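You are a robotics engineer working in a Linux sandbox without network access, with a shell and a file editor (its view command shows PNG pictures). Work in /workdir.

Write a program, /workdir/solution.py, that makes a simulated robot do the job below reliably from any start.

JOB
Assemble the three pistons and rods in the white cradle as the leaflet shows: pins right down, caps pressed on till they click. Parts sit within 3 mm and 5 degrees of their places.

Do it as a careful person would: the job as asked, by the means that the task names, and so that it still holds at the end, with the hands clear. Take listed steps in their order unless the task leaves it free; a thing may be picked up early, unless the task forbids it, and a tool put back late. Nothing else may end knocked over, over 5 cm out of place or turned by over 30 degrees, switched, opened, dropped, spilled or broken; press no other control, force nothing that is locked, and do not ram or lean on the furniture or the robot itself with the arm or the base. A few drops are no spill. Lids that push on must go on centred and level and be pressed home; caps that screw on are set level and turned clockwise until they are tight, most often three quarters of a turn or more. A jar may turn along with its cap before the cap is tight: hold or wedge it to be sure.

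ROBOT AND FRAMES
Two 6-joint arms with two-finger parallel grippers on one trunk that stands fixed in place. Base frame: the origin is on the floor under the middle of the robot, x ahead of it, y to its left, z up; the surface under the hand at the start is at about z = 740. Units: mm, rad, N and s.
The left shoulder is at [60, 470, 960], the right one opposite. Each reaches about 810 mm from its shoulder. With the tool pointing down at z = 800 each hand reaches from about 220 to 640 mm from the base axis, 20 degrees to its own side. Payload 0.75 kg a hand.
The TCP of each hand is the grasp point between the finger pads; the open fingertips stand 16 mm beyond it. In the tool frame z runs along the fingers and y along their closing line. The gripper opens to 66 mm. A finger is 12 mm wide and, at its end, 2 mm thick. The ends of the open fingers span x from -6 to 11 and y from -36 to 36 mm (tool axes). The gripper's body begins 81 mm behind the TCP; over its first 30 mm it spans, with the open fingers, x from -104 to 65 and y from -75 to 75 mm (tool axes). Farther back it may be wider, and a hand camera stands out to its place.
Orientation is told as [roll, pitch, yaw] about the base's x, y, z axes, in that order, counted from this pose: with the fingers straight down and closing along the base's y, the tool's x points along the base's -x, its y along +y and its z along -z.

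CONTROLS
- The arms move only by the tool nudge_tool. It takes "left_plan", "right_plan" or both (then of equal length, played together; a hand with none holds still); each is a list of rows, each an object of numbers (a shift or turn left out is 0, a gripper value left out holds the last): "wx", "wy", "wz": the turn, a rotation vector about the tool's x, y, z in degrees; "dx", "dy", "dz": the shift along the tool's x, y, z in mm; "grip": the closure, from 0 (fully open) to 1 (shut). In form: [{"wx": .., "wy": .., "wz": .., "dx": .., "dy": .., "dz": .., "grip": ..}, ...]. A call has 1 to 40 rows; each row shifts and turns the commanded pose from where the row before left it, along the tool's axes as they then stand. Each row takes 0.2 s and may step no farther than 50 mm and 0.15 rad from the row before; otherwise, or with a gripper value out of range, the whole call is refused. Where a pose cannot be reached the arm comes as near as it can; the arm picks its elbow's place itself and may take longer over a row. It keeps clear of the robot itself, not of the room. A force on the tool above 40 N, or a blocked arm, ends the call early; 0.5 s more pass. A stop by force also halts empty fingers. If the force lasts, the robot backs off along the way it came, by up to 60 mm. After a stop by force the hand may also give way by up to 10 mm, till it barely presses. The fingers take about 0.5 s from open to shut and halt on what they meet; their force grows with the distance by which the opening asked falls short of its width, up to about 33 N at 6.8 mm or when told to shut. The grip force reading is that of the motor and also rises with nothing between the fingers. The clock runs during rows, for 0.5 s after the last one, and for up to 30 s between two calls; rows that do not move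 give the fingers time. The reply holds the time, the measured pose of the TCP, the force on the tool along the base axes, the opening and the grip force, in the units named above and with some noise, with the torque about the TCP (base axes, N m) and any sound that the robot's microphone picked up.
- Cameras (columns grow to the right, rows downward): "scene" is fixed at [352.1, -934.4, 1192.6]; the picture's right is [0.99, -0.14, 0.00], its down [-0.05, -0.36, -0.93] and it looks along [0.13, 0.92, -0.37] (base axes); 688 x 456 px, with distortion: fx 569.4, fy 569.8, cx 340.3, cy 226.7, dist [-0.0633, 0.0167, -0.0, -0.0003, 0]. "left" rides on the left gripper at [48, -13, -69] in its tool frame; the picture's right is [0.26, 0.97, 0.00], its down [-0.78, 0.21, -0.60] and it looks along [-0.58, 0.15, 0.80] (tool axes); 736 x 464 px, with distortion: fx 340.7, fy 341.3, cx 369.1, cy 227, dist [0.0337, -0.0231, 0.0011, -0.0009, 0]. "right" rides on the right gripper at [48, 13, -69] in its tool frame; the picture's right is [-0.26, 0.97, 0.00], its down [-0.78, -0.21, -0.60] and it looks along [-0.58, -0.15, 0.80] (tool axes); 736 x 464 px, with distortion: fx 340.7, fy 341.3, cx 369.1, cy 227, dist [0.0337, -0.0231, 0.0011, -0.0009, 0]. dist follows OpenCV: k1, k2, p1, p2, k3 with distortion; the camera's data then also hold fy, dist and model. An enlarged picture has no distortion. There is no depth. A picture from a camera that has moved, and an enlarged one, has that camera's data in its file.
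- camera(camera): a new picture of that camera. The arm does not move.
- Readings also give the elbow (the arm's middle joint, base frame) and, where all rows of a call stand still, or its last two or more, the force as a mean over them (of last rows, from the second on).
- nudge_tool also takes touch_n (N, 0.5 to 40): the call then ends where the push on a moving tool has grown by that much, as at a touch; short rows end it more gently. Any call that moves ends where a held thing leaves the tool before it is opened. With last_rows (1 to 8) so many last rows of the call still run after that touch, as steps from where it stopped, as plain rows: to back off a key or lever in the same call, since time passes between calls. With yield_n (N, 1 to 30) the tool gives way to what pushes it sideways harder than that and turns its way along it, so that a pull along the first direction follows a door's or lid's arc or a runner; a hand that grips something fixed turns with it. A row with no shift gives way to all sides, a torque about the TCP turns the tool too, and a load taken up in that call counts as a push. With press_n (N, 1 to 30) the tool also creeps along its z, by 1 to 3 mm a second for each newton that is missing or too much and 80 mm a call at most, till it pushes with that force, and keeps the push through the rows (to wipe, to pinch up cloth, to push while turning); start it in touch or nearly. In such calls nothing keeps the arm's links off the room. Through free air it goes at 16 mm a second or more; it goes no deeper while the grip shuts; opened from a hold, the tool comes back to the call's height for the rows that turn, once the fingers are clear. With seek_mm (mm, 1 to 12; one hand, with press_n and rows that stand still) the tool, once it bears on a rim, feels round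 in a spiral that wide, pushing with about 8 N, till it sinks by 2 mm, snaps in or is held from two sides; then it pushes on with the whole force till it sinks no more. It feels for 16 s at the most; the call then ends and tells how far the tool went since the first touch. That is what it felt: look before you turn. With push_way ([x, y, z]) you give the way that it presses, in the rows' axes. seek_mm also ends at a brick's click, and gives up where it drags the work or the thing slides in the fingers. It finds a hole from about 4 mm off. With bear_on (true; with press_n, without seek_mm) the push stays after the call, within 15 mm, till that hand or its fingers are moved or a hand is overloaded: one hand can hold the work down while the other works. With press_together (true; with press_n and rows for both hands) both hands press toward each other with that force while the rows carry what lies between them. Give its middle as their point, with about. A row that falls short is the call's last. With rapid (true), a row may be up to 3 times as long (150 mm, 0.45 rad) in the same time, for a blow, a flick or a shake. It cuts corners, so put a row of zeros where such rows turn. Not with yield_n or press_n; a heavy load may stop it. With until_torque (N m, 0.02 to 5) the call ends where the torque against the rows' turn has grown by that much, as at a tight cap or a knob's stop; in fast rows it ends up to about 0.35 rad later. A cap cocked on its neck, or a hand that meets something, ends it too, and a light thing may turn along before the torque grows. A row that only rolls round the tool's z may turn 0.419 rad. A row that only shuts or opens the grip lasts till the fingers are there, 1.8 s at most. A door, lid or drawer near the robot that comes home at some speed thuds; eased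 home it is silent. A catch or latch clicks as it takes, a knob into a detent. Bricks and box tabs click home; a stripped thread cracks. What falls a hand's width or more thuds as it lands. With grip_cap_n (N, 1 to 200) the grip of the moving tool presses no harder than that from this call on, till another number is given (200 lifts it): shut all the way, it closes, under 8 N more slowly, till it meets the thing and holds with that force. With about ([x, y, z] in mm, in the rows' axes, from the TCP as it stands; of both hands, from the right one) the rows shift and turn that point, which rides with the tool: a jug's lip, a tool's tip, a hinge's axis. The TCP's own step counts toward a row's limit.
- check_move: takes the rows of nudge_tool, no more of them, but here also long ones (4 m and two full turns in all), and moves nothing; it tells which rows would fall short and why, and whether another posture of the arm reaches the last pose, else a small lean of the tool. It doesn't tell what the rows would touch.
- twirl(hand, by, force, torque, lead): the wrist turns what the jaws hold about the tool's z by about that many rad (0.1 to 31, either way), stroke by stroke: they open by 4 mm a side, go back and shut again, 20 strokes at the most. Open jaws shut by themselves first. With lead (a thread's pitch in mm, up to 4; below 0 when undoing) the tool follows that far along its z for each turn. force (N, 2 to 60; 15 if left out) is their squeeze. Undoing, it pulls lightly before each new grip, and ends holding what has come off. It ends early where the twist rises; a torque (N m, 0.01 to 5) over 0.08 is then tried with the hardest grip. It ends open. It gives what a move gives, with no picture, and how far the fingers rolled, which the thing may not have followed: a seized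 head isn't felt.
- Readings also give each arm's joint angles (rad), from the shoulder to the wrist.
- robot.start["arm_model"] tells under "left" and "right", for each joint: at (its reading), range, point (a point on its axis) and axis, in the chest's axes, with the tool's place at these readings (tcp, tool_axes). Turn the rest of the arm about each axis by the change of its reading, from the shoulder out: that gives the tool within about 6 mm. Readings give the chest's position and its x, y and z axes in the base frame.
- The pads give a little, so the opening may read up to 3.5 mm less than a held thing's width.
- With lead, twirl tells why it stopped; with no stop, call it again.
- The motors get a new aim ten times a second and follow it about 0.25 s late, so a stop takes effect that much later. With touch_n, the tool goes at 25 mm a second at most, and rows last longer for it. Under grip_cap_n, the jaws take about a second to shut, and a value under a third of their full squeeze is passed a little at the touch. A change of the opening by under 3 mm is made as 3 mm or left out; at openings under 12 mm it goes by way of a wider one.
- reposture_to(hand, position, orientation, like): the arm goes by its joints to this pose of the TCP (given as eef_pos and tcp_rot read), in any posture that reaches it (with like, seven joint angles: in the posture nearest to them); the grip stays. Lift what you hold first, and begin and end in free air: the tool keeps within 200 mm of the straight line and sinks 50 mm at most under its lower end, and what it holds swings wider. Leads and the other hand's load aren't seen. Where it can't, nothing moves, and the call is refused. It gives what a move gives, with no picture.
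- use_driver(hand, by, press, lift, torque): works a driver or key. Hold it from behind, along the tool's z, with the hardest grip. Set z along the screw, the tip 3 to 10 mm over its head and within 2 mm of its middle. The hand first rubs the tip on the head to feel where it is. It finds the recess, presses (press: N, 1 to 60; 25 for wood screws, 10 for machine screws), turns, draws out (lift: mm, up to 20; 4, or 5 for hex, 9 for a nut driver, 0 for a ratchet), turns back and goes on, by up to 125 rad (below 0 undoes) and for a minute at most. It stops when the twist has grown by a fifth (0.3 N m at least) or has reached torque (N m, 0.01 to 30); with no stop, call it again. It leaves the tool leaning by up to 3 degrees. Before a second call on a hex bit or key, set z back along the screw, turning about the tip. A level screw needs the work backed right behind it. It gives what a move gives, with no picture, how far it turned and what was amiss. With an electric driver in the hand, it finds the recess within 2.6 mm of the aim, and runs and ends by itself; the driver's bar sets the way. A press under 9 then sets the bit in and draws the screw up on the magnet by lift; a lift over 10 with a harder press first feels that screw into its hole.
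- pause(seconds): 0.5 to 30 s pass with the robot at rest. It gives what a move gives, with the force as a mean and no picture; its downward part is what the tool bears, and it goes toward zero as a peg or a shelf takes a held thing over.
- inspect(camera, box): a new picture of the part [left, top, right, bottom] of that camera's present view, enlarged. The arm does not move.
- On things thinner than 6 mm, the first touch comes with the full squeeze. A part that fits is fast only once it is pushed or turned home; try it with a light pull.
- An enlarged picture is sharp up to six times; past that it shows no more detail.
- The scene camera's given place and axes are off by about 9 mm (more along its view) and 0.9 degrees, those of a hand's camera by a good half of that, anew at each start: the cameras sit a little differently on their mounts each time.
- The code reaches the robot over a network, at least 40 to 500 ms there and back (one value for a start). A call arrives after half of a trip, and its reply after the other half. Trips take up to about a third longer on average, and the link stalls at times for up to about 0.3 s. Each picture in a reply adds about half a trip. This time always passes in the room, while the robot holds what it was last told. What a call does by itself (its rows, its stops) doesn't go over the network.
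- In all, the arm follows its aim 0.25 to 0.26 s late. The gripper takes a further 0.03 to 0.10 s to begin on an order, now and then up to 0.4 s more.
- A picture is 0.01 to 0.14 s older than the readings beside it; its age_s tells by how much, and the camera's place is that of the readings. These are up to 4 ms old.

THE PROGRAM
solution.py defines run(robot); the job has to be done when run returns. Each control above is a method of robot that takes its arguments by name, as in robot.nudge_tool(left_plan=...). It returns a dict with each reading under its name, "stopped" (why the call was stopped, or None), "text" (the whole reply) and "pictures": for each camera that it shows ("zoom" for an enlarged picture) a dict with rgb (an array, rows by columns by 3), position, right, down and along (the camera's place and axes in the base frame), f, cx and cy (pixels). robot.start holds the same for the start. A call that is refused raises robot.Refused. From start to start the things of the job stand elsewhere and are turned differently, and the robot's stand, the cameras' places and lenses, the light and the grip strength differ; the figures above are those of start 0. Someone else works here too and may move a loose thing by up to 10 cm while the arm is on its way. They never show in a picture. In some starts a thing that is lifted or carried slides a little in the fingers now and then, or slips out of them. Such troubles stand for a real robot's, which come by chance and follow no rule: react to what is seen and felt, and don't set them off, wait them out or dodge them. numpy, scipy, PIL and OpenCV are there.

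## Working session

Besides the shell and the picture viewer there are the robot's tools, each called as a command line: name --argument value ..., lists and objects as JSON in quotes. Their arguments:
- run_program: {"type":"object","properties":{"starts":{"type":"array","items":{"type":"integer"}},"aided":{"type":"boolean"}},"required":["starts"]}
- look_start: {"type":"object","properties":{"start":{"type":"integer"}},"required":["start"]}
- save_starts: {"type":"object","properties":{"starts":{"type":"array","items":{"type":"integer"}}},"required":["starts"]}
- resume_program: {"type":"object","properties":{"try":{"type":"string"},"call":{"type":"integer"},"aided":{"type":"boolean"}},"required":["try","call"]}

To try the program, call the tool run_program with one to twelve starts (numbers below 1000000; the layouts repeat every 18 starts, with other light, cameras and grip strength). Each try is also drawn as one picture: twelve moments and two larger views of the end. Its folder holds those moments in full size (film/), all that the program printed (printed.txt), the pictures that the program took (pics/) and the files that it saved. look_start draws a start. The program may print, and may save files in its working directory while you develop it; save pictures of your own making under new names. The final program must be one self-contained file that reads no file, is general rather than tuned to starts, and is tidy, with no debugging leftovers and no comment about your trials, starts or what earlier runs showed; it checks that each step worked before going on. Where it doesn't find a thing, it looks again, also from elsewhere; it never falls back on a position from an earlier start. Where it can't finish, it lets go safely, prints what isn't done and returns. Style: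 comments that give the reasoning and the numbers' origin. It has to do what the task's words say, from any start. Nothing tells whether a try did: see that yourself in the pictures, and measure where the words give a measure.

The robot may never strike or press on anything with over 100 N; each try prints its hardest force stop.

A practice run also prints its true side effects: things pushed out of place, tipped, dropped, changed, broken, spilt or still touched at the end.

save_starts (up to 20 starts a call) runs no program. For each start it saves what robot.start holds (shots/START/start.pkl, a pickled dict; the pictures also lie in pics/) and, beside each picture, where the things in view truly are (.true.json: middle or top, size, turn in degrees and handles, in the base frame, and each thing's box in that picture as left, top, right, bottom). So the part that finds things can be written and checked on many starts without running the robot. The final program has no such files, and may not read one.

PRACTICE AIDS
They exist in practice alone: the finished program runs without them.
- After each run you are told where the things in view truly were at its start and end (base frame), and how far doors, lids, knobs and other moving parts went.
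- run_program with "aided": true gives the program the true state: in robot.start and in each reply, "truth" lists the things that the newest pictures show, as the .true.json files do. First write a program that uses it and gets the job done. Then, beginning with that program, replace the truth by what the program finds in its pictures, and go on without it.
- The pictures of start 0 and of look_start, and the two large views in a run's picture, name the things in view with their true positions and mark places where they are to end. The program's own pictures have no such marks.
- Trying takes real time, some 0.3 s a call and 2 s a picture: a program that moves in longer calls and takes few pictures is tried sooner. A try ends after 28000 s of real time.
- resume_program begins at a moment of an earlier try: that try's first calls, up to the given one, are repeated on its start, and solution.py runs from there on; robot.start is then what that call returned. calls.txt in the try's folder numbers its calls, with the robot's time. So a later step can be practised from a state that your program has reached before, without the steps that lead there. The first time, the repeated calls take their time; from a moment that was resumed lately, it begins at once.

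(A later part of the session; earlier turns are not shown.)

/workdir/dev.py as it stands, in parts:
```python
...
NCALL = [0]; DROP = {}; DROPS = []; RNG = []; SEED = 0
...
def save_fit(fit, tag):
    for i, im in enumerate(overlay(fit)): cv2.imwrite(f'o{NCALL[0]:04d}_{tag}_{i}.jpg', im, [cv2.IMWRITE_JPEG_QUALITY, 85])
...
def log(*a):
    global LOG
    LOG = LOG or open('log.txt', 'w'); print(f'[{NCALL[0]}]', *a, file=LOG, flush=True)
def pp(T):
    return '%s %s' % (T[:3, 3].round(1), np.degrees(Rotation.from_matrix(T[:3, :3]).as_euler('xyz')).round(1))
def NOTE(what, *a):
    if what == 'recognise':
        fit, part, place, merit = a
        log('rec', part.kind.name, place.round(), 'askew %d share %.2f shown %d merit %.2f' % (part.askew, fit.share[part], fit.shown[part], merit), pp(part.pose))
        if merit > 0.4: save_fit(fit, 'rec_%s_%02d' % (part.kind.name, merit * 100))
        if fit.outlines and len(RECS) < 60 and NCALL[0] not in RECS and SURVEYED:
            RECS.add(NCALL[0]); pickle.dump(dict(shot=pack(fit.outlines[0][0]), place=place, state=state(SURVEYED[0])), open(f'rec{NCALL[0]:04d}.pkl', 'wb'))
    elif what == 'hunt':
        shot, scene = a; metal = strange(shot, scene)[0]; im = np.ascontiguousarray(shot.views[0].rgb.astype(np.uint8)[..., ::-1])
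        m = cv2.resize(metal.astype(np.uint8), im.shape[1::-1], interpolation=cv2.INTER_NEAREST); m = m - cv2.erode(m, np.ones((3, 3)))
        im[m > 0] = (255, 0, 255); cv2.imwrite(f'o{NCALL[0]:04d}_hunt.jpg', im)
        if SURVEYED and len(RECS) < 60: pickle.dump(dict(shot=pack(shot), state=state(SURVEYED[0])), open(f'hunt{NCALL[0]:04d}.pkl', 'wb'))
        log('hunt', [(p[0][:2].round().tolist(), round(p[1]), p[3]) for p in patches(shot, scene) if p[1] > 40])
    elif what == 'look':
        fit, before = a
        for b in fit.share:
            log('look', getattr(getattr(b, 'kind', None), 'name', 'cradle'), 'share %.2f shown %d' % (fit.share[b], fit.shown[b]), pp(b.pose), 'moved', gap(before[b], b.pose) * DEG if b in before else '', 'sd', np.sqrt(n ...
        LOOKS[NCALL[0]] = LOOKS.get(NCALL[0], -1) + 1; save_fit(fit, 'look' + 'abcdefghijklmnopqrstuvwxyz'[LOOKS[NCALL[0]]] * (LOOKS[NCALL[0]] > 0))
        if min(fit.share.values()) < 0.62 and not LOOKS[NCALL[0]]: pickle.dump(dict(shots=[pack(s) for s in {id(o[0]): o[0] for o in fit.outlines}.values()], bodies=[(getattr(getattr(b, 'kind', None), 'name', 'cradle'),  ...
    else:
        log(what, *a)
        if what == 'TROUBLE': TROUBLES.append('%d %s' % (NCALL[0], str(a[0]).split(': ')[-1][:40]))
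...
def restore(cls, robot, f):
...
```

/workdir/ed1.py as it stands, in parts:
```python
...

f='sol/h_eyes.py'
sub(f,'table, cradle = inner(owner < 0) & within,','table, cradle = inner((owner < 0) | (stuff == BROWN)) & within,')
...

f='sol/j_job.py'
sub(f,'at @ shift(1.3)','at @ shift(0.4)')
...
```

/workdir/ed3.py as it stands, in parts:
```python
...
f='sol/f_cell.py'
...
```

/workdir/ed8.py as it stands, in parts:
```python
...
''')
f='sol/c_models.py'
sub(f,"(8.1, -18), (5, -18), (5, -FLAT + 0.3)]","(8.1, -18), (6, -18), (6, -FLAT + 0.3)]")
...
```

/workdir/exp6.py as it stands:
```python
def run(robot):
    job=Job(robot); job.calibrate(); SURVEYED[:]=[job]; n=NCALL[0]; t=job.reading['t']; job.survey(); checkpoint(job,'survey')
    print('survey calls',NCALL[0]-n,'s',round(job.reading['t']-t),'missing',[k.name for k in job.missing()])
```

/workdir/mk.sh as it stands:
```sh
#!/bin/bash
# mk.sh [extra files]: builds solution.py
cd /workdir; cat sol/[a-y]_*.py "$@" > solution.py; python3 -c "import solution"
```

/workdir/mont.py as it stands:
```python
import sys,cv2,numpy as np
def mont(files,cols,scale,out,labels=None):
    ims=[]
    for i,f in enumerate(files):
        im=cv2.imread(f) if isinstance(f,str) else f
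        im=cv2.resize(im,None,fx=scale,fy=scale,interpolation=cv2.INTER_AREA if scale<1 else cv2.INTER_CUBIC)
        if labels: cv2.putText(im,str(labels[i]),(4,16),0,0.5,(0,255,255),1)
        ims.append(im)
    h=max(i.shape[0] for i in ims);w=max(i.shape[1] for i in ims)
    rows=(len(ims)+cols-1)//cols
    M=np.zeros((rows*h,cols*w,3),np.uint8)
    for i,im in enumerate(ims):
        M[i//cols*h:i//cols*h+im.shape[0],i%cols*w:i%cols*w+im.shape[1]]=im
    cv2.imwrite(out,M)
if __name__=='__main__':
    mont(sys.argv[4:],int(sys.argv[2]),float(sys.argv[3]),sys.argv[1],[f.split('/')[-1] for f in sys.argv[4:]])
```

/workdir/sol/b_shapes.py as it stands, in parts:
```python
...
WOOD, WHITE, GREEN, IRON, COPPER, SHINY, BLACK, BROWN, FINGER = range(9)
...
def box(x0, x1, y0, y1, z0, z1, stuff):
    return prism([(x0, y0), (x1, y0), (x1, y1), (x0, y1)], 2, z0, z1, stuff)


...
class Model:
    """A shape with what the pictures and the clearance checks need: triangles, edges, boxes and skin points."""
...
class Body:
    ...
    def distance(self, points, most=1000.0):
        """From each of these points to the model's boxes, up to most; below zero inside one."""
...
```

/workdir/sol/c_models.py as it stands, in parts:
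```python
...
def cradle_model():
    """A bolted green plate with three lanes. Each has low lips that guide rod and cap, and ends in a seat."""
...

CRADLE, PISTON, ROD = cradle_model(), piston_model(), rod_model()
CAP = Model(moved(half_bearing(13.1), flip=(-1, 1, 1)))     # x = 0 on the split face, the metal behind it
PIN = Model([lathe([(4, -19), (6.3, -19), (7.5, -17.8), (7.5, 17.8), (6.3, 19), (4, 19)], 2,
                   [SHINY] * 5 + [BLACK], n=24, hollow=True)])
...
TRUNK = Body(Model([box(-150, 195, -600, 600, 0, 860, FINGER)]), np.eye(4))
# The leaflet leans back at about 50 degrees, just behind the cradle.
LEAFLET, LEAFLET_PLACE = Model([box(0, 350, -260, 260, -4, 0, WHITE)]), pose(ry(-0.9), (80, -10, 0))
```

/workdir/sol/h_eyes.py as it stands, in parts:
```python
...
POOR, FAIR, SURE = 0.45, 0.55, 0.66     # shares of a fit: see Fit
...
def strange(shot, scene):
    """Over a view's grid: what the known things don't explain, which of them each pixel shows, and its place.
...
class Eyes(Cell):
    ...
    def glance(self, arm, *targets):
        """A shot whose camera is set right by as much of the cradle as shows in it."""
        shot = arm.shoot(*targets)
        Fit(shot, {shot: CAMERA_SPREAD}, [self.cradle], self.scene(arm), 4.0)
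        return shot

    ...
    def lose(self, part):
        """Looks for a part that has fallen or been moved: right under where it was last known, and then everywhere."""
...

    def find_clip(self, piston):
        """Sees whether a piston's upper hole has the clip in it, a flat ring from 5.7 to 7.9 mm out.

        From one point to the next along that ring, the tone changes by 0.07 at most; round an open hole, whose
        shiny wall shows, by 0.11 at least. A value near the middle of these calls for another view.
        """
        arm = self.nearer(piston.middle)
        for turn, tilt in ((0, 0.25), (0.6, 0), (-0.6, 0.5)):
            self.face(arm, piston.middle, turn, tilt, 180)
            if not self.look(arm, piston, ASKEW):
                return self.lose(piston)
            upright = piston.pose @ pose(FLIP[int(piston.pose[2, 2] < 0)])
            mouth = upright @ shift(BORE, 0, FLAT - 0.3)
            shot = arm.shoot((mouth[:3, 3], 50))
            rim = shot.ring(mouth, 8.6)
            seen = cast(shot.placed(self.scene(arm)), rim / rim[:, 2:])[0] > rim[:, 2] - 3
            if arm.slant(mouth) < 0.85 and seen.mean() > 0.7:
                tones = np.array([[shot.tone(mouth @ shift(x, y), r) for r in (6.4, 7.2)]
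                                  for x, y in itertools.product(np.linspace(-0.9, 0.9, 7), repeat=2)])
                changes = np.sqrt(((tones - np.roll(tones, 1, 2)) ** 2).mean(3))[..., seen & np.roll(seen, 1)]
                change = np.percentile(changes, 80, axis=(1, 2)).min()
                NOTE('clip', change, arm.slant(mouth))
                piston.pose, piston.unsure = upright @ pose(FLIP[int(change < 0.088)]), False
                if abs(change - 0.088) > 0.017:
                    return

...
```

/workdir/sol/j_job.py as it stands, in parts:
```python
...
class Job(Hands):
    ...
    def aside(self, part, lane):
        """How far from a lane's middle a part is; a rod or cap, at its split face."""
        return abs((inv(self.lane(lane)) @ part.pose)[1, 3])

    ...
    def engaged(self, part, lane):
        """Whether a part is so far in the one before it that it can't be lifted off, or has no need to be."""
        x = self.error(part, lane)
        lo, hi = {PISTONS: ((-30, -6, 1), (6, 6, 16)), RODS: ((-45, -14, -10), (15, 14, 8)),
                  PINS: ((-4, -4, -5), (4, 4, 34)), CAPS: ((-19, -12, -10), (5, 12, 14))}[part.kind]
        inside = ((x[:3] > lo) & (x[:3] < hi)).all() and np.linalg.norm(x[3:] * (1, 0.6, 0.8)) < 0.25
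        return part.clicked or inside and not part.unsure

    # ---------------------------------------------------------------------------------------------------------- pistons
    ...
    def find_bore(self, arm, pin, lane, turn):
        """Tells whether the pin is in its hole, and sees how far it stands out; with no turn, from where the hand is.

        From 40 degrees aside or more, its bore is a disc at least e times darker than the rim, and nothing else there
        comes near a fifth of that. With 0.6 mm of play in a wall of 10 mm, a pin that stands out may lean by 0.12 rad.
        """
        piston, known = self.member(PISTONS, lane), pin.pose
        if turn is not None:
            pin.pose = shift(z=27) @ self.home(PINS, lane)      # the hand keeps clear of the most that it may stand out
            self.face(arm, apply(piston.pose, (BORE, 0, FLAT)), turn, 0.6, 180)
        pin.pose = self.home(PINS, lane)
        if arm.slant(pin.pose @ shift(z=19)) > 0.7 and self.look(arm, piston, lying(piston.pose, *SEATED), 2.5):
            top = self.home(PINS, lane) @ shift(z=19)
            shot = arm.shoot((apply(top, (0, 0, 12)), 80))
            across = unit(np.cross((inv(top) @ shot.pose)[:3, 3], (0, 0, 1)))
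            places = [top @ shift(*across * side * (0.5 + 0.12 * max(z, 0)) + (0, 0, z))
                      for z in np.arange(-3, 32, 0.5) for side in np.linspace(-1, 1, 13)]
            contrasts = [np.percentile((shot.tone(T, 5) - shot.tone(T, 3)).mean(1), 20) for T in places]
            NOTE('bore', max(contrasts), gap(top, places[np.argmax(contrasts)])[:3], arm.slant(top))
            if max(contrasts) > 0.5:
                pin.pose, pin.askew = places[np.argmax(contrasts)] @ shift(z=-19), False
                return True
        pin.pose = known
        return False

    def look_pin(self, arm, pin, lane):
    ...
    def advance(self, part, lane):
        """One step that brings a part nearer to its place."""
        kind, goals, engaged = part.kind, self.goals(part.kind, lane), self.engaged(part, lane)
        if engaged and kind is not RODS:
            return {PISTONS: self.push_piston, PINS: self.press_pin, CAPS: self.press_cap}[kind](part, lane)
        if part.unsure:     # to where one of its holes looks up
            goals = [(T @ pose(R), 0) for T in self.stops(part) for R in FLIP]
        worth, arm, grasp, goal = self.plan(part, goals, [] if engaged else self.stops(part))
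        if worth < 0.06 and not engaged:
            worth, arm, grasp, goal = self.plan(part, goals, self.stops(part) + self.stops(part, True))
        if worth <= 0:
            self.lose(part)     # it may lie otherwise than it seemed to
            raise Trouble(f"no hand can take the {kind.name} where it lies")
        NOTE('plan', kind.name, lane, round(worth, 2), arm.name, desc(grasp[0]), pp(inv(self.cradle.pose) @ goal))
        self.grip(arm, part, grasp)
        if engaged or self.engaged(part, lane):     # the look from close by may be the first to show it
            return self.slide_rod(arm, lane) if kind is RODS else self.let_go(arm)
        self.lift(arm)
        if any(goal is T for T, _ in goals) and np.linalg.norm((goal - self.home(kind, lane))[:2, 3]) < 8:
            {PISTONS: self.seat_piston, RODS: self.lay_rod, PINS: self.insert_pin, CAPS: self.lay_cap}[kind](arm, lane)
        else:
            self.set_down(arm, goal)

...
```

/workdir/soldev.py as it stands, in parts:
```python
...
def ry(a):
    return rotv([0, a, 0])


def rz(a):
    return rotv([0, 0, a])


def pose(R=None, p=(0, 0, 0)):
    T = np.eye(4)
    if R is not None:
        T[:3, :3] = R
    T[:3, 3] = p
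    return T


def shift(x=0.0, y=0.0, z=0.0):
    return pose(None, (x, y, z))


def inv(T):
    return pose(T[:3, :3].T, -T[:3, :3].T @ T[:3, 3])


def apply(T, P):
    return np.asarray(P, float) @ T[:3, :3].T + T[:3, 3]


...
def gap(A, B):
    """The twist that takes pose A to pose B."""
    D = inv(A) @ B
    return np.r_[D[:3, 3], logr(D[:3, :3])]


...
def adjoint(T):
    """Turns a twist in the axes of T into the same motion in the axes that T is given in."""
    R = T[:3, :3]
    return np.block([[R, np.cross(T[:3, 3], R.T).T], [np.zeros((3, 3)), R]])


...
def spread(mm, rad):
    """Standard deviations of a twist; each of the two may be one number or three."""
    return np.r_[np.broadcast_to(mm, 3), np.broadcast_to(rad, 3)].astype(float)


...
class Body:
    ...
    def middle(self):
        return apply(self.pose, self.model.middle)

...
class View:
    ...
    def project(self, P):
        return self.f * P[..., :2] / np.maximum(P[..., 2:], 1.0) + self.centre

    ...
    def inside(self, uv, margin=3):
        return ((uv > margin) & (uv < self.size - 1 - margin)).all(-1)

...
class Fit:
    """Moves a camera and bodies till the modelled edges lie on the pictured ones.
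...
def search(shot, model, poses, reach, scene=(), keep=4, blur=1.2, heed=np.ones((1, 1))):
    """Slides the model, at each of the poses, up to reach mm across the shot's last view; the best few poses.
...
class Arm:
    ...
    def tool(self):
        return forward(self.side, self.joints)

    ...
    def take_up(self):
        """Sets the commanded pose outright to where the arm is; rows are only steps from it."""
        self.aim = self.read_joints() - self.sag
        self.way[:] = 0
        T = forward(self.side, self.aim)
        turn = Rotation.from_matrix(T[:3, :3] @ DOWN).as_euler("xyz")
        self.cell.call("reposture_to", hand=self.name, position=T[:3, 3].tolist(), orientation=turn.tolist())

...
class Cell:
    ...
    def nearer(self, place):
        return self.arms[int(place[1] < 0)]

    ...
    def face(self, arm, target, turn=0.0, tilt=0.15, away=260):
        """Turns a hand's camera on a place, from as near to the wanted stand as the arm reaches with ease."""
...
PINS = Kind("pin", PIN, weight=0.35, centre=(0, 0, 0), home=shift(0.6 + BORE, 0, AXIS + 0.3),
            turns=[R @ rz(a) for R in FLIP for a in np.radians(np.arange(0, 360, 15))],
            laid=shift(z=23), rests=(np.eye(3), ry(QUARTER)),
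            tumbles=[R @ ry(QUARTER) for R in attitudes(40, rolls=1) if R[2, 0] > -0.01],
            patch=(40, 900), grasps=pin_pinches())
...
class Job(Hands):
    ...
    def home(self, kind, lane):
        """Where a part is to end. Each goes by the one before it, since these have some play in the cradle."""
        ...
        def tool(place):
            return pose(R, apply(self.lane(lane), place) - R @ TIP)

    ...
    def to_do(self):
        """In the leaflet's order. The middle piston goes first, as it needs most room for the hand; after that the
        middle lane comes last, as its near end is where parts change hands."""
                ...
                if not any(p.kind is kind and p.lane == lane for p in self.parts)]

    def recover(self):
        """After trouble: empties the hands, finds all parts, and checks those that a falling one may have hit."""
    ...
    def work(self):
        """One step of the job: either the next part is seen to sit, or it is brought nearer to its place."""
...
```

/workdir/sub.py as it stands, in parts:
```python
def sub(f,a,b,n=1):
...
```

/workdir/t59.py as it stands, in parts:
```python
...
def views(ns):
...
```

```bash
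cd /workdir; cat sub.py; cat > ed12.py <<'E'
from sub import *
sub('sol/c_models.py','''# The leaflet leans back at about 50 degrees, just behind the cradle.
LEAFLET, LEAFLET_PLACE = Model([box(0, 350, -260, 260, -4, 0, WHITE)]), pose(ry(-0.9), (80, -10, 0))
''','''# The leaflet leans back at about 50 degrees, just behind the cradle. It is 300 mm wide and may stand 110 mm aside.
LEAFLET, LEAFLET_PLACE = leaflet_model(-260, 260), pose(ry(-0.9), (80, -10, 0))
''')
sub('sol/c_models.py','''CRADLE, PISTON, ROD = cradle_model()''','''def leaflet_model(*sides):
    return Model([box(0, 350, min(sides), max(sides), -4, 0, WHITE)])


CRADLE, PISTON, ROD = cradle_model()''')
sub('sol/h_eyes.py','''    def find_clip(self, piston):''','''    def trim_leaflet(self, arm):
        """The leaflet's model spans all places where it may stand, and so may bar the way to a part beside it.

        This cuts it back, on an arm's side, to 20 mm beyond where the table begins to show bare: the leaflet may be
        turned by 0.2 rad, and a hand passes no more than 100 mm of it.
        """
        foot, scene = self.cradle.pose @ shift(*LEAFLET_PLACE[:3, 3]), self.scene(arm)
        ys = np.arange(40, 261, 10) * arm.side
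        for aim in (220, 120):
            self.face(arm, apply(foot, (120, aim * arm.side, 0)), 0, 0.3, 290)
            shot = self.glance(arm)
            (metal, owner, _), view = strange(shot, scene), shot.views[0]
            uv = view.project(apply(inv(shot.pose) @ foot, [(x, y, 0) for y in ys for x in range(0, 121, 10)]))
            u, v = (uv.T * view.inside(uv) / 3).astype(int)
            bare = (view.inside(uv) & ~metal[v, u] & (owner[v, u] < len(scene))).reshape(len(ys), -1).all(1)
            NOTE('leaflet', shot, scene, uv, ys[bare])
            known = sorted(self.leaflet.model.skin[:, 1], key=lambda y: y * arm.side)
            ends = [known[-1], *ys[2:][bare[2:] & bare[1:-1] & bare[:-2]]]
            self.leaflet.model = leaflet_model(known[0], min(ends, key=abs))

    def find_clip(self, piston):''')
sub('sol/j_job.py','''            self.lose(part)     # it may lie otherwise than it seemed to
''','''            if self.leaflet.distance(part.middle, 100) < 100:
                self.trim_leaflet(self.nearer(part.middle))
            self.lose(part)     # it may lie otherwise than it seemed to
''')
sub('sol/j_job.py','''            if max(contrasts) > 0.5:
                pin.pose, pin.askew = places[np.argmax(contrasts)] @ shift(z=-19), False
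                return True
        pin.pose = known
        return False
''','''            best, dark = places[np.argmax(contrasts)], max(contrasts) > 0.5
            # Leaning towards the camera, a cocked pin's end may seem to be no more than 6 mm out.
            if not (dark and gap(top, best)[2] < 6) and self.find_cocked(shot, self.scene(arm), pin, top):
                return True
            if dark:
                pin.pose, pin.askew = best @ shift(z=-19), False
                return True
        pin.pose = known
        return False

    def find_cocked(self, shot, scene, pin, top):
        """Tells whether the pin has jammed in the mouth of its hole, and sees how it leans.

        Touching the rim on one side and the wall on the other, its lean (rad) times its depth comes to 1.45 mm.
        """
        def depth():
            return 0.5 - apply(inv(top) @ pin.pose, (0, 0, -19))[2]

        poses = [top @ pose(rz(a) @ ry(tilt), (0, 0, 0.5 - 1.45 / tilt)) @ shift(z=19)
                 for tilt in (0.08, 0.12, 0.17, 0.24, 0.31, 0.38) for a in np.radians(np.arange(0, 360, 12))]
        about, fits = adjoint(shift(z=-19)) * spread((0.6, 0.6, 2), 0.1), [(0, None, 0)]
        for pin.pose in search(shot, PIN, poses, 1, [b for b in scene if b is not pin], 6):
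            fit = Fit(shot, {pin: about @ about.T}, [], scene, 1.5)
            fits.append((fit.share[pin] * (fit.shown[pin] > 4 * PIN.radius), pin.pose, depth()))
            NOTE('cocked', fit, pin, gap(top, pin.pose @ shift(z=19))[:3], depth())
        share, pin.pose, deep = max(fits, key=lambda f: f[0])
        pin.askew = share > SURE and deep < 9
        return pin.askew
''')
sub('sol/j_job.py','''        return part.clicked or inside and not part.unsure
''','''        # A push would only jam a cocked pin the harder; it comes out freely.
        return part.clicked or inside and not part.unsure and not (part.kind is PINS and part.askew and x[2] > 24)
''')
sub('dev.py','''    elif what == 'look':''','''    elif what == 'leaflet':
        shot, scene, uv, bare = a; im = np.ascontiguousarray(shot.views[0].rgb.astype(np.uint8)[..., ::-1]); log('leaflet bare', bare)
        m = cv2.resize(strange(shot, scene)[0].astype(np.uint8), im.shape[1::-1], interpolation=cv2.INTER_NEAREST); m = m - cv2.erode(m, np.ones((3, 3))); im[m > 0] = (255, 0, 255)
        for i, u in enumerate(np.clip(uv, -999, 9999)): cv2.circle(im, tuple(u.astype(int).tolist()), 2, (0, 200, 0) if 40 + i // 13 * 10 in np.abs(bare) else (0, 0, 255), -1)
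        cv2.imwrite(f'o{NCALL[0]:04d}_leaflet.jpg', im)
    elif what == 'cocked':
        fit, pin, top, depth = a; log('cocked share %.2f shown %d' % (fit.share[pin], fit.shown[pin]), top, 'depth %.1f lean %.2f' % (depth, np.arccos(pin.pose[2, 2]))); save_fit(fit, 'cocked%02d' % (100 * fit.share[pin]))
    elif what == 'look':''')
E
python3 ed12.py; sed -n 60,128p sol/b_shapes.py; ./mk.sh dev.py exp6.py; grep -n "inspect" runs/077_start220/calls.txt | awk '$1+0>600 && $1+0<900' | cut -d: -f1 | tr '\n' ' '; python3 mont.py /tmp/b.png 4 0.45 $(python3 picsof.py 077_start220 870 920); python3 mont.py /tmp/a.png 4 0.45 $(python3 picsof.py 077_start227 280 330)
```

```text
def sub(f,a,b,n=1):
    s=open(f).read(); assert s.count(a)>=1,(f,a); open(f,'w').write(s.replace(a,b) if n==0 else s.replace(a,b,n))
def between(f,a,b,new):
    s=open(f).read(); i=s.index(a); j=s.index(b,i) if b else len(s); open(f,'w').write(s[:i]+new+s[j:])
    return radius * np.c_[np.cos(a), np.sin(a)] + centre


def lathe(profile, axis, stuff, centre=(0, 0), n=32, hollow=False):
    """A profile of (radius, height) turned about an axis."""
    return loft([laid(arc(r, n=n, centre=centre), axis, h) for r, h in profile], stuff, hollow)


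def moved(solids, by=(0, 0, 0), flip=(1, 1, 1)):
    return [(V * flip + by, F if np.prod(flip) > 0 else F[:, ::-1], stuff) for V, F, stuff in solids]


def paired(solids, axis=1):
    """The solids and their mirror images."""
    return solids + moved(solids, flip=1 - 2 * np.eye(3)[axis])


class Model:
    """A shape with what the pictures and the clearance checks need: triangles, edges, boxes and skin points."""

    def __init__(self, solids):
        self.tris = np.concatenate([V[F] for V, F, _ in solids])
        self.stuff = np.concatenate([stuff for _, _, stuff in solids]).astype(int)
        self.boxes = np.array([(V.min(0), V.max(0)) for V, _, _ in solids])
        normal = np.cross(self.tris[:, 1] - self.tris[:, 0], self.tris[:, 2] - self.tris[:, 0])
        self.normal = normal / (np.linalg.norm(normal, axis=1, keepdims=True) + 1e-12)
        ends, faces, first = [], [], 0
        for V, F, _ in solids:
            owner = {(f[k - 1], f[k]): first + i for i, f in enumerate(F) for k in range(3)}
            ends += [V[[a, b]] for a, b in owner if a < b]
            faces += [(i, owner[b, a]) for (a, b), i in owner.items() if a < b]
            first += len(F)
        ends, faces = np.array(ends), np.array(faces)
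        bend = (self.normal[faces[:, 0]] * self.normal[faces[:, 1]]).sum(1)
        painted = self.stuff[faces[:, 0]] != self.stuff[faces[:, 1]]
        # Edges are cut into pieces of at most 5 mm, so that a piece is either seen or not.
        kept = np.flatnonzero((bend < 0.9995) | painted)
        count = np.ceil(np.linalg.norm(ends[kept, 1] - ends[kept, 0], axis=1) / 5 + 1e-9).astype(int)
        edge = np.repeat(kept, count)
        self.piece = (ends[edge, 1] - ends[edge, 0]) / np.repeat(count, count)[:, None]
        self.start = ends[edge, 0] + self.piece * np.concatenate([np.arange(c) for c in count])[:, None]
        self.flanks = self.normal[faces[edge]]
        self.sharp = ((bend < 0.85) | painted)[edge]
        skin = np.r_[self.tris.reshape(-1, 3), self.start, self.tris.mean(1)]
        self.skin = skin[np.unique(np.round(skin / 3), axis=0, return_index=True)[1]]
        self.middle = (self.boxes[:, 0].min(0) + self.boxes[:, 1].max(0)) / 2
        self.radius = np.linalg.norm(self.skin - self.middle, axis=1).max()


class Body:
    """A model at a pose in the base frame."""

    def __init__(self, model, at):
        self.model, self.pose = model, at

    @property
    def middle(self):
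        return apply(self.pose, self.model.middle)

    def distance(self, points, most=1000.0):
        """From each of these points to the model's boxes, up to most; below zero inside one."""
        P, (lo, hi) = apply(inv(self.pose), points), self.model.boxes.transpose(1, 0, 2)
        near = ((P > lo.min(0) - most) & (P < hi.max(0) + most)).all(-1)
        out = np.maximum(lo - P[near][:, None], P[near][:, None] - hi)
        least = np.full(near.shape, float(most))
        least[near] = (np.linalg.norm(np.maximum(out, 0), axis=2) + np.minimum(out.max(2), 0)).min(1, initial=most)
        return least


602 603 609 610 611 629 630 631 634 646 648 649 666 667 671 672 683 684 686 687 688 694 695 696 711 712 713 715 729 731 732 739 740 744 745 760 761 763 764 775 776 790 791 792 795 796 797 823 824 825 828 841 843 844 853 854 855 869 870 871 873 874 875 
```

View /tmp/b.png

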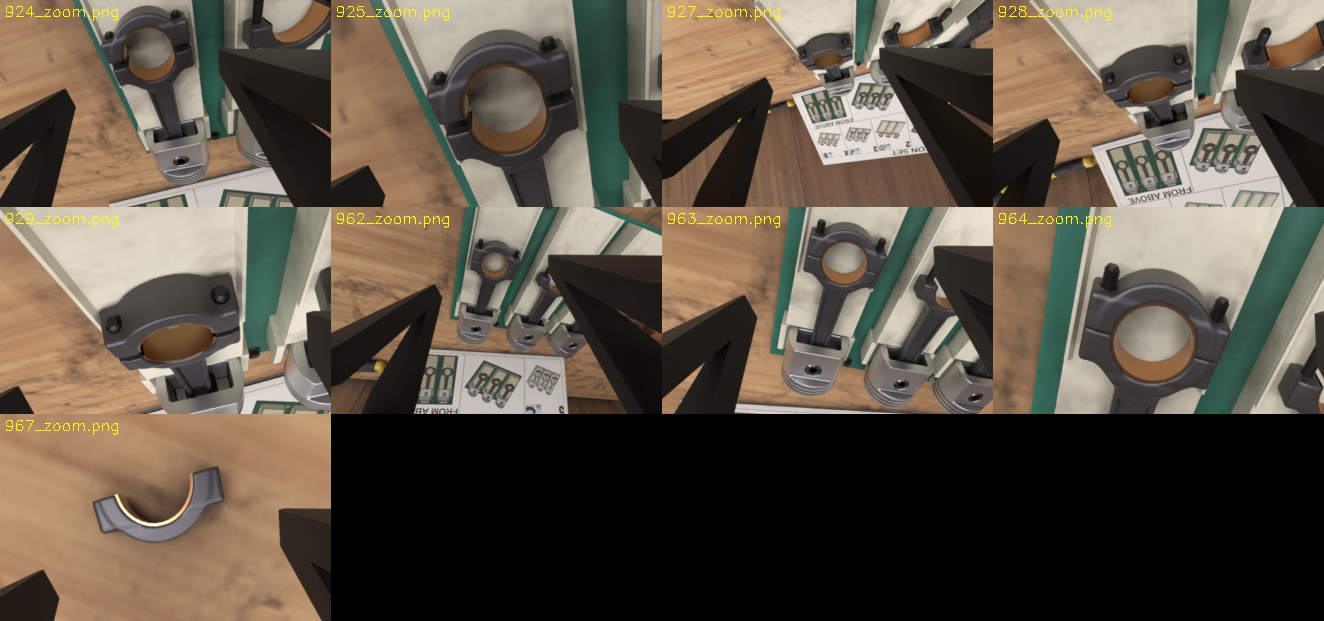

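View /tmp/a.png

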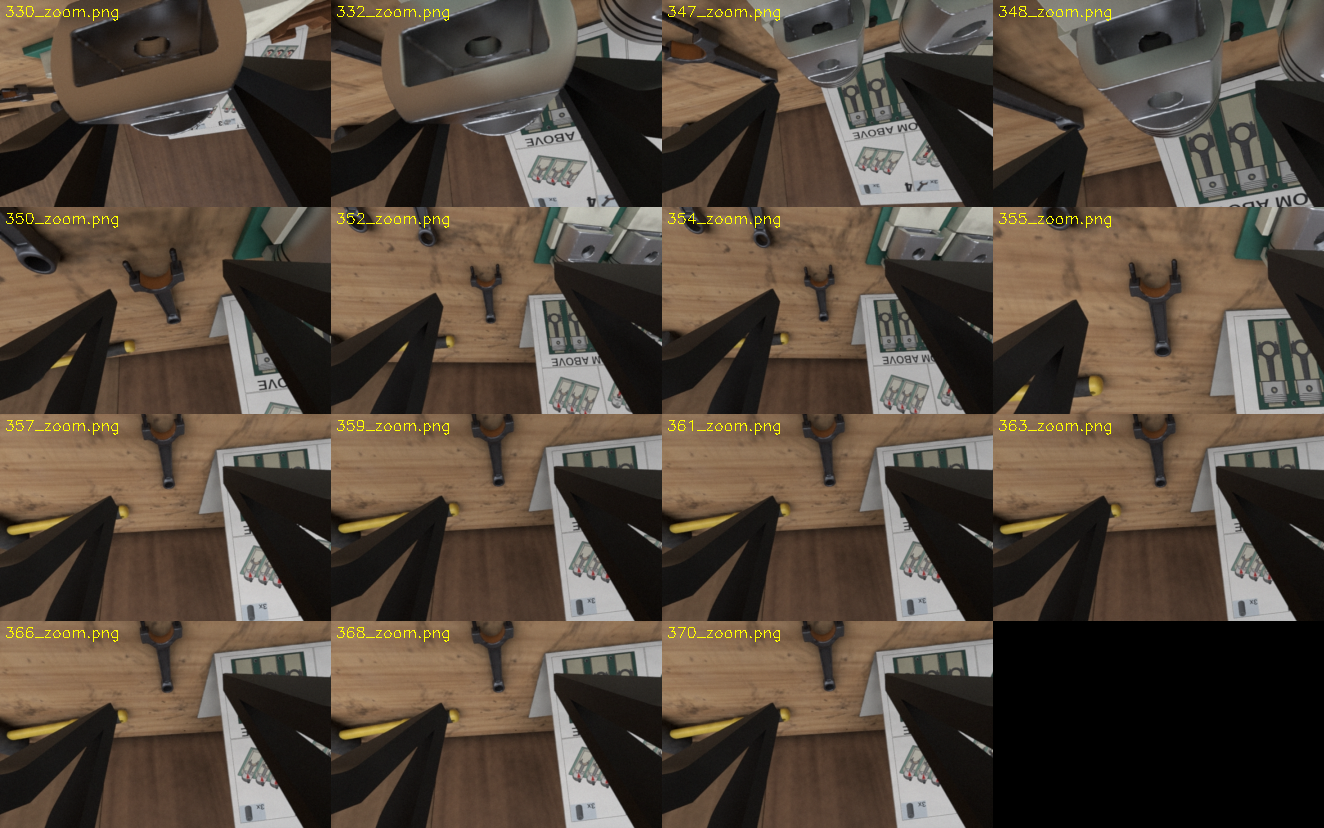

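run_program --starts '[215,227]'

```text
start 215: the program ran to its end; ended at 123 s after 76 calls; force stops 0; side effects: none; picture: runs/078_start215/film.png
truly, at the start (base frame, mm): piston middle [608.0, 348.0, 779.0], turned -90.0 degrees; connecting rod middle [641.0, -241.0, 748.0], turned -71.0 degrees; gudgeon pin middle [474.0, 287.0, 763.0], turned -90.0 degrees; piston middle [608.0, 258.0, 779.0], turned -90.0 degrees; connecting rod middle [594.0, -349.0, 748.0], turned -84.0 degrees; gudgeon pin middle [474.0, 239.0, 763.0], turned -90.0 degrees; piston middle [608.0, 168.0, 779.0], turned -90.0 degrees; connecting rod middle [692.0, -456.0, 748.0], turned -79.0 degrees; gudgeon pin middle [474.0, 191.0, 763.0], turned -90.0 degrees; big-end cap middle [388.0, -219.0, 748.0], turned -63.0 degrees; big-end cap middle [462.0, -297.0, 748.0], turned -117.0 degrees; big-end cap middle [387.0, -373.0, 748.0], turned -81.0 degrees
truly, at the end (base frame, mm): piston middle [608.0, 348.0, 779.0], turned -90.0 degrees; connecting rod middle [641.0, -241.0, 748.0], turned -71.0 degrees; gudgeon pin middle [474.0, 287.0, 763.0], turned -90.0 degrees; piston middle [608.0, 258.0, 779.0], turned -90.0 degrees; connecting rod middle [594.0, -349.0, 748.0], turned -84.0 degrees; gudgeon pin middle [474.0, 239.0, 763.0], turned -90.0 degrees; piston middle [608.0, 168.0, 779.0], turned -90.0 degrees; connecting rod middle [692.0, -456.0, 748.0], turned -79.0 degrees; gudgeon pin middle [474.0, 191.0, 763.0], turned -90.0 degrees; big-end cap middle [388.0, -219.0, 748.0], turned -63.0 degrees; big-end cap middle [462.0, -297.0, 748.0], turned -117.0 degrees; big-end cap middle [387.0, -373.0, 748.0], turned -81.0 degrees
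survey calls 32 s 37 missing []

start 227: the program ran to its end; ended at 104 s after 72 calls; force stops 0; side effects: none; picture: runs/078_start227/film.png
truly, at the start (base frame, mm): piston middle [627.0, 345.0, 779.0], turned -90.0 degrees; connecting rod middle [674.0, -246.0, 748.0], turned -80.0 degrees; gudgeon pin middle [492.0, 285.0, 763.0], turned -90.0 degrees; piston middle [626.0, 255.0, 779.0], turned -90.0 degrees; connecting rod middle [595.0, -347.0, 748.0], turned -87.0 degrees; gudgeon pin middle [492.0, 237.0, 763.0], turned -90.0 degrees; piston middle [625.0, 165.0, 779.0], turned -90.0 degrees; connecting rod middle [583.0, -432.0, 748.0], turned -87.0 degrees; gudgeon pin middle [491.0, 189.0, 763.0], turned -90.0 degrees; big-end cap middle [411.0, -244.0, 748.0], turned -78.0 degrees; big-end cap middle [418.0, -360.0, 748.0], turned -67.0 degrees; big-end cap middle [468.0, -465.0, 748.0], turned -71.0 degrees
truly, at the end (base frame, mm): piston middle [627.0, 345.0, 779.0], turned -90.0 degrees; connecting rod middle [674.0, -246.0, 748.0], turned -80.0 degrees; gudgeon pin middle [492.0, 285.0, 763.0], turned -90.0 degrees; piston middle [626.0, 255.0, 779.0], turned -90.0 degrees; connecting rod middle [595.0, -347.0, 748.0], turned -87.0 degrees; gudgeon pin middle [492.0, 237.0, 763.0], turned -90.0 degrees; piston middle [625.0, 165.0, 779.0], turned -90.0 degrees; connecting rod middle [583.0, -432.0, 748.0], turned -87.0 degrees; gudgeon pin middle [491.0, 189.0, 763.0], turned -90.0 degrees; big-end cap middle [411.0, -244.0, 748.0], turned -78.0 degrees; big-end cap middle [418.0, -360.0, 748.0], turned -67.0 degrees; big-end cap middle [468.0, -465.0, 748.0], turned -71.0 degrees
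survey calls 28 s 26 missing []
```

```bash
cd /workdir; cat > exp9.py <<'E'
import glob
def run(robot):
    far=robot.start['t']<800
    job=restore(Job,robot,glob.glob('/workdir/runs/078_start%d/ck_*_survey.pkl'%(227 if far else 215))[0]); SURVEYED[:]=[job]; NCALL[0]=305 if far else 673
    for a in job.arms: a.take_up()
    for kind,lane in job.to_do()[:3 if far else 8]:
        p=min((p for p in job.parts if p.kind is kind and p.lane is None),key=lambda p:abs(p.middle[1]))
        p.pose=job.home(kind,lane); p.lane=lane; p.place=inv(job.cradle.pose)@p.pose
    if not far:
        pin=next(p for p in job.parts if p.kind is PINS and p.lane is None); pin.pose=shift(z=34)@job.home(PINS,0)
        arm=min(job.arms,key=lambda a:np.linalg.norm(a.tool[:3,3]-pin.middle)); arm.load=pin; arm.hold=inv(arm.tool)@pin.pose; print(arm.name,arm.opening,pp(inv(arm.hold)))
    first=job.to_do()[0]
    for i in range(9):
        if job.to_do()[0]!=first: print('DONE'); break
        try: job.recover(); job.work()
        except Trouble as t: NOTE('TROUBLE',t)
    print(NCALL,TROUBLES)
E
./mk.sh dev.py exp9.py; sed -n 298,312p runs/077_start227/calls.txt
```

```text
298 427.6 s nudge_tool
299 428.4 s nudge_tool
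300 429.3 s nudge_tool
301 430.1 s nudge_tool
302 431.0 s nudge_tool
303 431.9 s nudge_tool
304 432.8 s nudge_tool
305 433.9 s nudge_tool
306 436.0 s nudge_tool
307 436.1 s inspect
308 436.3 s inspect
309 439.9 s nudge_tool
310 440.1 s inspect
311 442.7 s nudge_tool
312 442.8 s inspect
```

resume_program --try "077_start215" --call 673

```text
start 215: the program ran to its end; ended at 1092 s after 79 calls; force stops 0; side effects: none; picture: runs/079_start215/film.png
truly, at the start (base frame, mm): piston middle [608.0, 348.0, 779.0], turned -90.0 degrees; connecting rod middle [641.0, -241.0, 748.0], turned -71.0 degrees; gudgeon pin middle [474.0, 287.0, 763.0], turned -90.0 degrees; piston middle [608.0, 258.0, 779.0], turned -90.0 degrees; connecting rod middle [594.0, -349.0, 748.0], turned -84.0 degrees; gudgeon pin middle [474.0, 239.0, 763.0], turned -90.0 degrees; piston middle [608.0, 168.0, 779.0], turned -90.0 degrees; connecting rod middle [692.0, -456.0, 748.0], turned -79.0 degrees; gudgeon pin middle [474.0, 191.0, 763.0], turned -90.0 degrees; big-end cap middle [388.0, -219.0, 748.0], turned -63.0 degrees; big-end cap middle [462.0, -297.0, 748.0], turned -117.0 degrees; big-end cap middle [387.0, -373.0, 748.0], turned -81.0 degrees
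truly, at the end (base frame, mm): piston middle [629.0, -131.0, 779.0], turned -90.0 degrees; connecting rod middle [566.0, 48.0, 778.0], turned -90.0 degrees; gudgeon pin middle [625.0, -40.0, 780.0], turned 143.0 degrees; piston middle [627.0, 48.0, 779.0], turned -90.0 degrees; connecting rod middle [567.0, -131.0, 778.0], turned -90.0 degrees; gudgeon pin middle [625.0, -131.0, 780.0], turned -54.0 degrees; piston middle [629.0, -41.0, 779.0], turned -90.0 degrees; connecting rod middle [567.0, -41.0, 778.0], turned -90.0 degrees; gudgeon pin middle [623.0, 48.0, 780.0], turned -135.0 degrees; big-end cap middle [388.0, -219.0, 748.0], turned -63.0 degrees; big-end cap middle [462.0, -297.0, 748.0], turned -117.0 degrees; big-end cap middle [387.0, -373.0, 748.0], turned -81.0 degrees; leaflet middle [854.0, 77.0, 873.0], turned -93.0 degrees
right 13.8 [-9.  -0.8 25.5] [176.5  63.6 167.2]
DONE
[752] ['687 the pin is not where it was']
```

```bash
cd /workdir; d=$(ls -d runs/079*); grep -v "creep\|feel" $d/log.txt | cut -c1-220 | head -120
```

```text
[680] look cradle share 0.76 shown 95 [605.7 -45.3 741. ] [ 0.   0.  -0.4] moved  sd 
[680] look pin share 0.34 shown 252 [626.6 -44.8 810.6] [ 3.5 -3.2 -0.1] moved [-1.52  0.57 -2.43  3.74 -2.78  0.21] sd [2.84 0.91 0.89 0.98 2.53 8.28]
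[680] look cradle share 0.77 shown 94 [605.7 -45.3 741. ] [ 0.   0.  -0.4] moved  sd 
[680] look pin share 0.67 shown 277 [622.4 -52.1 821.3] [ 0.1 11.3 22.7] moved [-5.62 -6.83  8.29 -1.81 11.47 22.84] sd [1.18 1.09 0.58 1.88 2.43 8.01]
[680] look cradle share 0.77 shown 94 [605.7 -45.3 741. ] [ 0.   0.  -0.4] moved  sd 
[680] look pin share 0.72 shown 313 [623.  -51.6 826.2] [ 2.8 19.9 11.4] moved [-5.03 -6.35 13.22  1.02 20.45 11.04] sd [1.18 0.87 0.44 0.68 1.08 6.44]
[680] look cradle share 0.86 shown 95 [605.7 -45.3 741. ] [ 0.   0.  -0.4] moved  sd 
[680] look pin share 0.41 shown 277 [626.8 -51.  821.1] [-10.9   9.2  -0.9] moved [ -1.18  -5.64   8.06 -10.53   9.63   0.26] sd [2.28 0.7  0.72 1.17 4.26 8.11]
[680] look cradle share 0.77 shown 94 [605.7 -45.3 741. ] [ 0.   0.  -0.4] moved  sd 
[680] look pin share 0.45 shown 278 [624.3 -52.2 820.9] [ -3.7  11.  -12.1] moved [ -3.71  -6.94   7.89  -2.26  11.78 -11.45] sd [1.56 0.52 0.58 0.75 3.68 8.05]
[680] look cradle share 0.86 shown 95 [605.7 -45.3 741. ] [ 0.   0.  -0.4] moved  sd 
[680] look pin share 0.39 shown 278 [626.7 -51.1 820.8] [-12.3   9.1 -12.8] moved [ -1.31  -5.83   7.76 -10.99  10.73 -11.45] sd [2.14 0.49 0.63 0.77 4.47 8.32]
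[680] look cradle share 0.77 shown 94 [605.7 -45.3 741. ] [ 0.   0.  -0.4] moved  sd 
[680] look pin share 0.39 shown 278 [624.5 -51.7 820.9] [ -3.9  10.5 -23.5] moved [ -3.49  -6.43   7.9   -1.54  11.63 -22.83] sd [1.52 0.51 0.57 0.95 3.26 8.31]
[680] plan pin 0 0.95 right x  5 z 11 lean 65 roll  0 [22.6 -0.  56. ] [0. 0. 0.]
[683] look cradle share 0.06 shown 42 [606.  -45.1 741.3] [-0.  -0.1 -0.3] moved  sd 
[683] look pin share 0.43 shown 340 [620.8 -50.7 824.4] [12.4 13.1 58.2] moved [-0.21  1.59 -2.75 -3.8   1.18  0.24] sd [1.6  1.1  1.26 0.7  1.79 8.03]
[683] look cradle share 0.02 shown 44 [606.  -45.1 741.3] [-0.  -0.1 -0.3] moved  sd 
[683] look pin share 0.47 shown 341 [620.9 -50.1 823.2] [15.  11.2 69.5] moved [ 0.57  1.54 -3.86 -3.51  2.39 11.42] sd [1.58 1.09 1.38 0.86 1.82 8.15]
[683] look cradle share 0.02 shown 44 [606.  -45.1 741.3] [-0.  -0.1 -0.3] moved  sd 
[683] look pin share 0.45 shown 336 [621.1 -49.9 823.4] [12.4 12.8 58.1] moved [ 0.79  1.52 -3.66 -3.82  0.84  0.24] sd [1.6  1.07 1.38 0.71 1.75 7.99]
[683] look cradle share 0.00 shown 42 [606.  -45.1 741.3] [-0.  -0.1 -0.3] moved  sd 
[683] look pin share 0.47 shown 340 [621.5 -49.3 822.7] [ 5.9 18.3 34.4] moved [  1.7    1.4   -4.09  -4.05   1.79 -23.24] sd [1.64 1.39 1.38 0.87 1.73 8.42]
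[683] look cradle share 0.02 shown 44 [606.  -45.1 741.3] [-0.  -0.1 -0.3] moved  sd 
[683] look pin share 0.51 shown 279 [621.2 -49.7 823. ] [21.8 15.5 84. ] moved [ 1.13  1.49 -3.98 -0.69 11.61 23.08] sd [1.57 1.27 1.39 2.   3.68 7.98]
[683] look cradle share 0.02 shown 44 [606.  -45.1 741.3] [-0.  -0.1 -0.3] moved  sd 
[683] look pin share 0.47 shown 338 [621.1 -49.7 822.9] [17.3  8.7 81.1] moved [ 1.08  1.49 -4.06 -3.05  3.51 23.04] sd [1.51 1.24 1.38 1.07 1.6  8.08]
[683] look cradle share 0.00 shown 42 [606.  -45.1 741.3] [-0.  -0.1 -0.3] moved  sd 
[683] look pin share 0.46 shown 338 [621.2 -49.8 822.9] [ 9.3 16.9 46.3] moved [  0.99   1.41  -4.04  -3.94   2.39 -11.76] sd [1.63 1.36 1.38 0.73 1.8  8.  ]
[686] look cradle share 0.66 shown 1439 [606.  -45.1 741.3] [-0.  -0.1 -0.3] moved  sd 
[686] look piston share 0.80 shown 1990 [606.9 -44.5 779. ] [-0.  -0.1 -0.2] moved [ 0.34  0.59  0.02 -0.01 -0.02  0.11] sd [0.23 0.24 0.24 0.26 0.23 0.25]
[687] bore 0.029244361 [ 1.17 -0.66 29.5 ] 0.9037237639154376
[687] cocked share 0.87 shown 136 [13.51  7.75 29.89] depth 4.9 lean 0.45
[687] cocked share 0.64 shown 131 [11.37  4.18 31.5 ] depth 4.8 lean 0.35
[687] cocked share 0.60 shown 132 [11.88  9.34 30.  ] depth 5.1 lean 0.43
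[687] cocked share 0.49 shown 134 [ 9.86 10.64 30.44] depth 5.0 lean 0.40
[687] cocked share 0.54 shown 131 [11.16  5.05 31.32] depth 5.2 lean 0.33
[687] cocked share 0.46 shown 129 [ 8.94  7.18 31.28] depth 5.3 lean 0.32
[687] TROUBLE the pin is not where it was
[687] plan pin 0 0.87 right x  5 z 11 lean 65 roll  0 [22.9  0.7 56. ] [0. 0. 0.]
[690] look cradle share 0.70 shown 239 [605.3 -44.6 741.2] [ 0.1  0.1 -0.4] moved  sd 
[690] look pin share 0.91 shown 278 [634.  -41.2 811.5] [ 6.  25.2 39.9] moved [-1.19 -0.22  0.19  0.37  0.15 -0.44] sd [1.25 0.33 0.39 0.39 0.84 6.21]
[700] at grasp [-0.04  0.22  0.2 ] [ 0.22 -0.2   0.07  0.12 -0.09  0.13]
[701] shut 13.5 [ 0.98 -0.4   1.76  0.16 -0.5   0.16]
[703] look pin share 0.86 shown 124 [635.2 -42.3 840.9] [ 5.9 24.6 39.6] moved [ 1.78 -0.14 -0.09  0.28 -0.55  0.08] sd [0.47 0.13 0.14 0.67 1.99 4.88]
[703] hold [-8.2  0.3 19.8] [-179.3   64.4 -179.5]
[706] look piston share 0.81 shown 477 [605.9 -46.1 778.7] [ 0.   0.1 -0.6] moved [-0.02 -0.83  0.05 -0.   -0.04 -0.18] sd [0.55 0.29 0.22 0.28 0.23 0.4 ]
[706] look pin share 0.84 shown 247 [628.7 -43.4 838.3] [ 0.2  0.1 -0.4] moved [ 0.02 -0.03 -0.07 -0.11 -0.06  0.06] sd [0.36 0.09 0.11 0.55 1.46 3.29]
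[706] hold [-8.2  0.2 19.9] [-179.6   64.4 -179.8]
[714] look cradle share 0.00 shown 0 [605.3 -45.2 740.9] [ 0.   0.1 -0.4] moved  sd 
[714] look piston share 0.74 shown 1237 [606.2 -45.4 778.6] [ 0.1  0.1 -0.6] moved [ 0.28 -0.13 -0.02  0.06 -0.02 -0.23] sd [0.66 0.65 0.29 0.24 0.24 0.3 ]
[714] look pin share 0.77 shown 370 [622.6 -49.8 822.8] [ 0.3  0.7 -0.6] moved [-1.9   0.52  0.68 -0.25  0.23 -0.63] sd [0.77 0.67 0.36 0.65 1.49 3.24]
[714] hold [-6.4 -0.2 19.2] [ 179.9   64.6 -179.5]
[714] pin [ 7.   -1.68 -5.47] [622.5 -50.1 822.9] [ 0.4  0.6 -0.7]
[728] look piston share 0.55 shown 569 [606.  -44.9 778.6] [ 0.1  0.1 -0.4] moved [ 0.03  0.52 -0.01 -0.    0.03  0.09] sd [0.54 0.27 0.22 0.28 0.22 0.38]
[728] look pin share 0.68 shown 252 [630.4 -43.6 836.1] [ 1.1  2.1 -2.3] moved [-0.79  0.01  0.17  0.01  2.04 -1.61] sd [0.4  0.12 0.12 0.64 1.85 4.53]
[728] hold [-6.2 -0.4 18.8] [-179.9   66.6 -177.7]
[736] look cradle share 0.00 shown 0 [605.3 -45.3 740.9] [ 0.1  0.1 -0.5] moved  sd 
[736] look piston share 0.83 shown 1190 [605.8 -45.  778.6] [ 0.1 -0.  -0.6] moved [-0.15  0.37  0.   -0.02 -0.11 -0.1 ] sd [0.65 0.64 0.29 0.24 0.23 0.29]
[736] look pin share 0.74 shown 378 [624.3 -49.2 821.6] [-0.2  0.7 -1.2] moved [ 0.22 -0.61 -0.17 -0.45  0.43 -0.98] sd [0.73 0.66 0.34 0.55 1.4  2.98]
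[736] hold [-6.3 -0.6 18.7] [ 179.    67.  -177.7]
[736] pin [ 5.47 -0.12 -4.19] [624.  -48.6 821.8] [-0.2  0.6 -1.2]
[747] pin [-0.15 -0.61 21.9 ] [627.4 -44.  795.7] [-0.3  0.4 -1.2]
[751] look cradle share 0.14 shown 20 [605.2 -44.7 741.1] [ 0.1  0.  -0.5] moved  sd 
[751] look piston share 0.74 shown 1164 [605.4 -44.3 778.8] [ 0.1 -0.2 -0.5] moved [-0.25  0.06 -0.    0.01 -0.09  0.06] sd [0.7  0.68 0.29 0.24 0.22 0.32]
[752] bore 1.1239507 [0.02 0.37 0.5 ] 1.2598685277033375
[752] sits pin 0 [0.02 0.37 0.5  0.   0.   0.  ]
[752] checkpoint pin0
```

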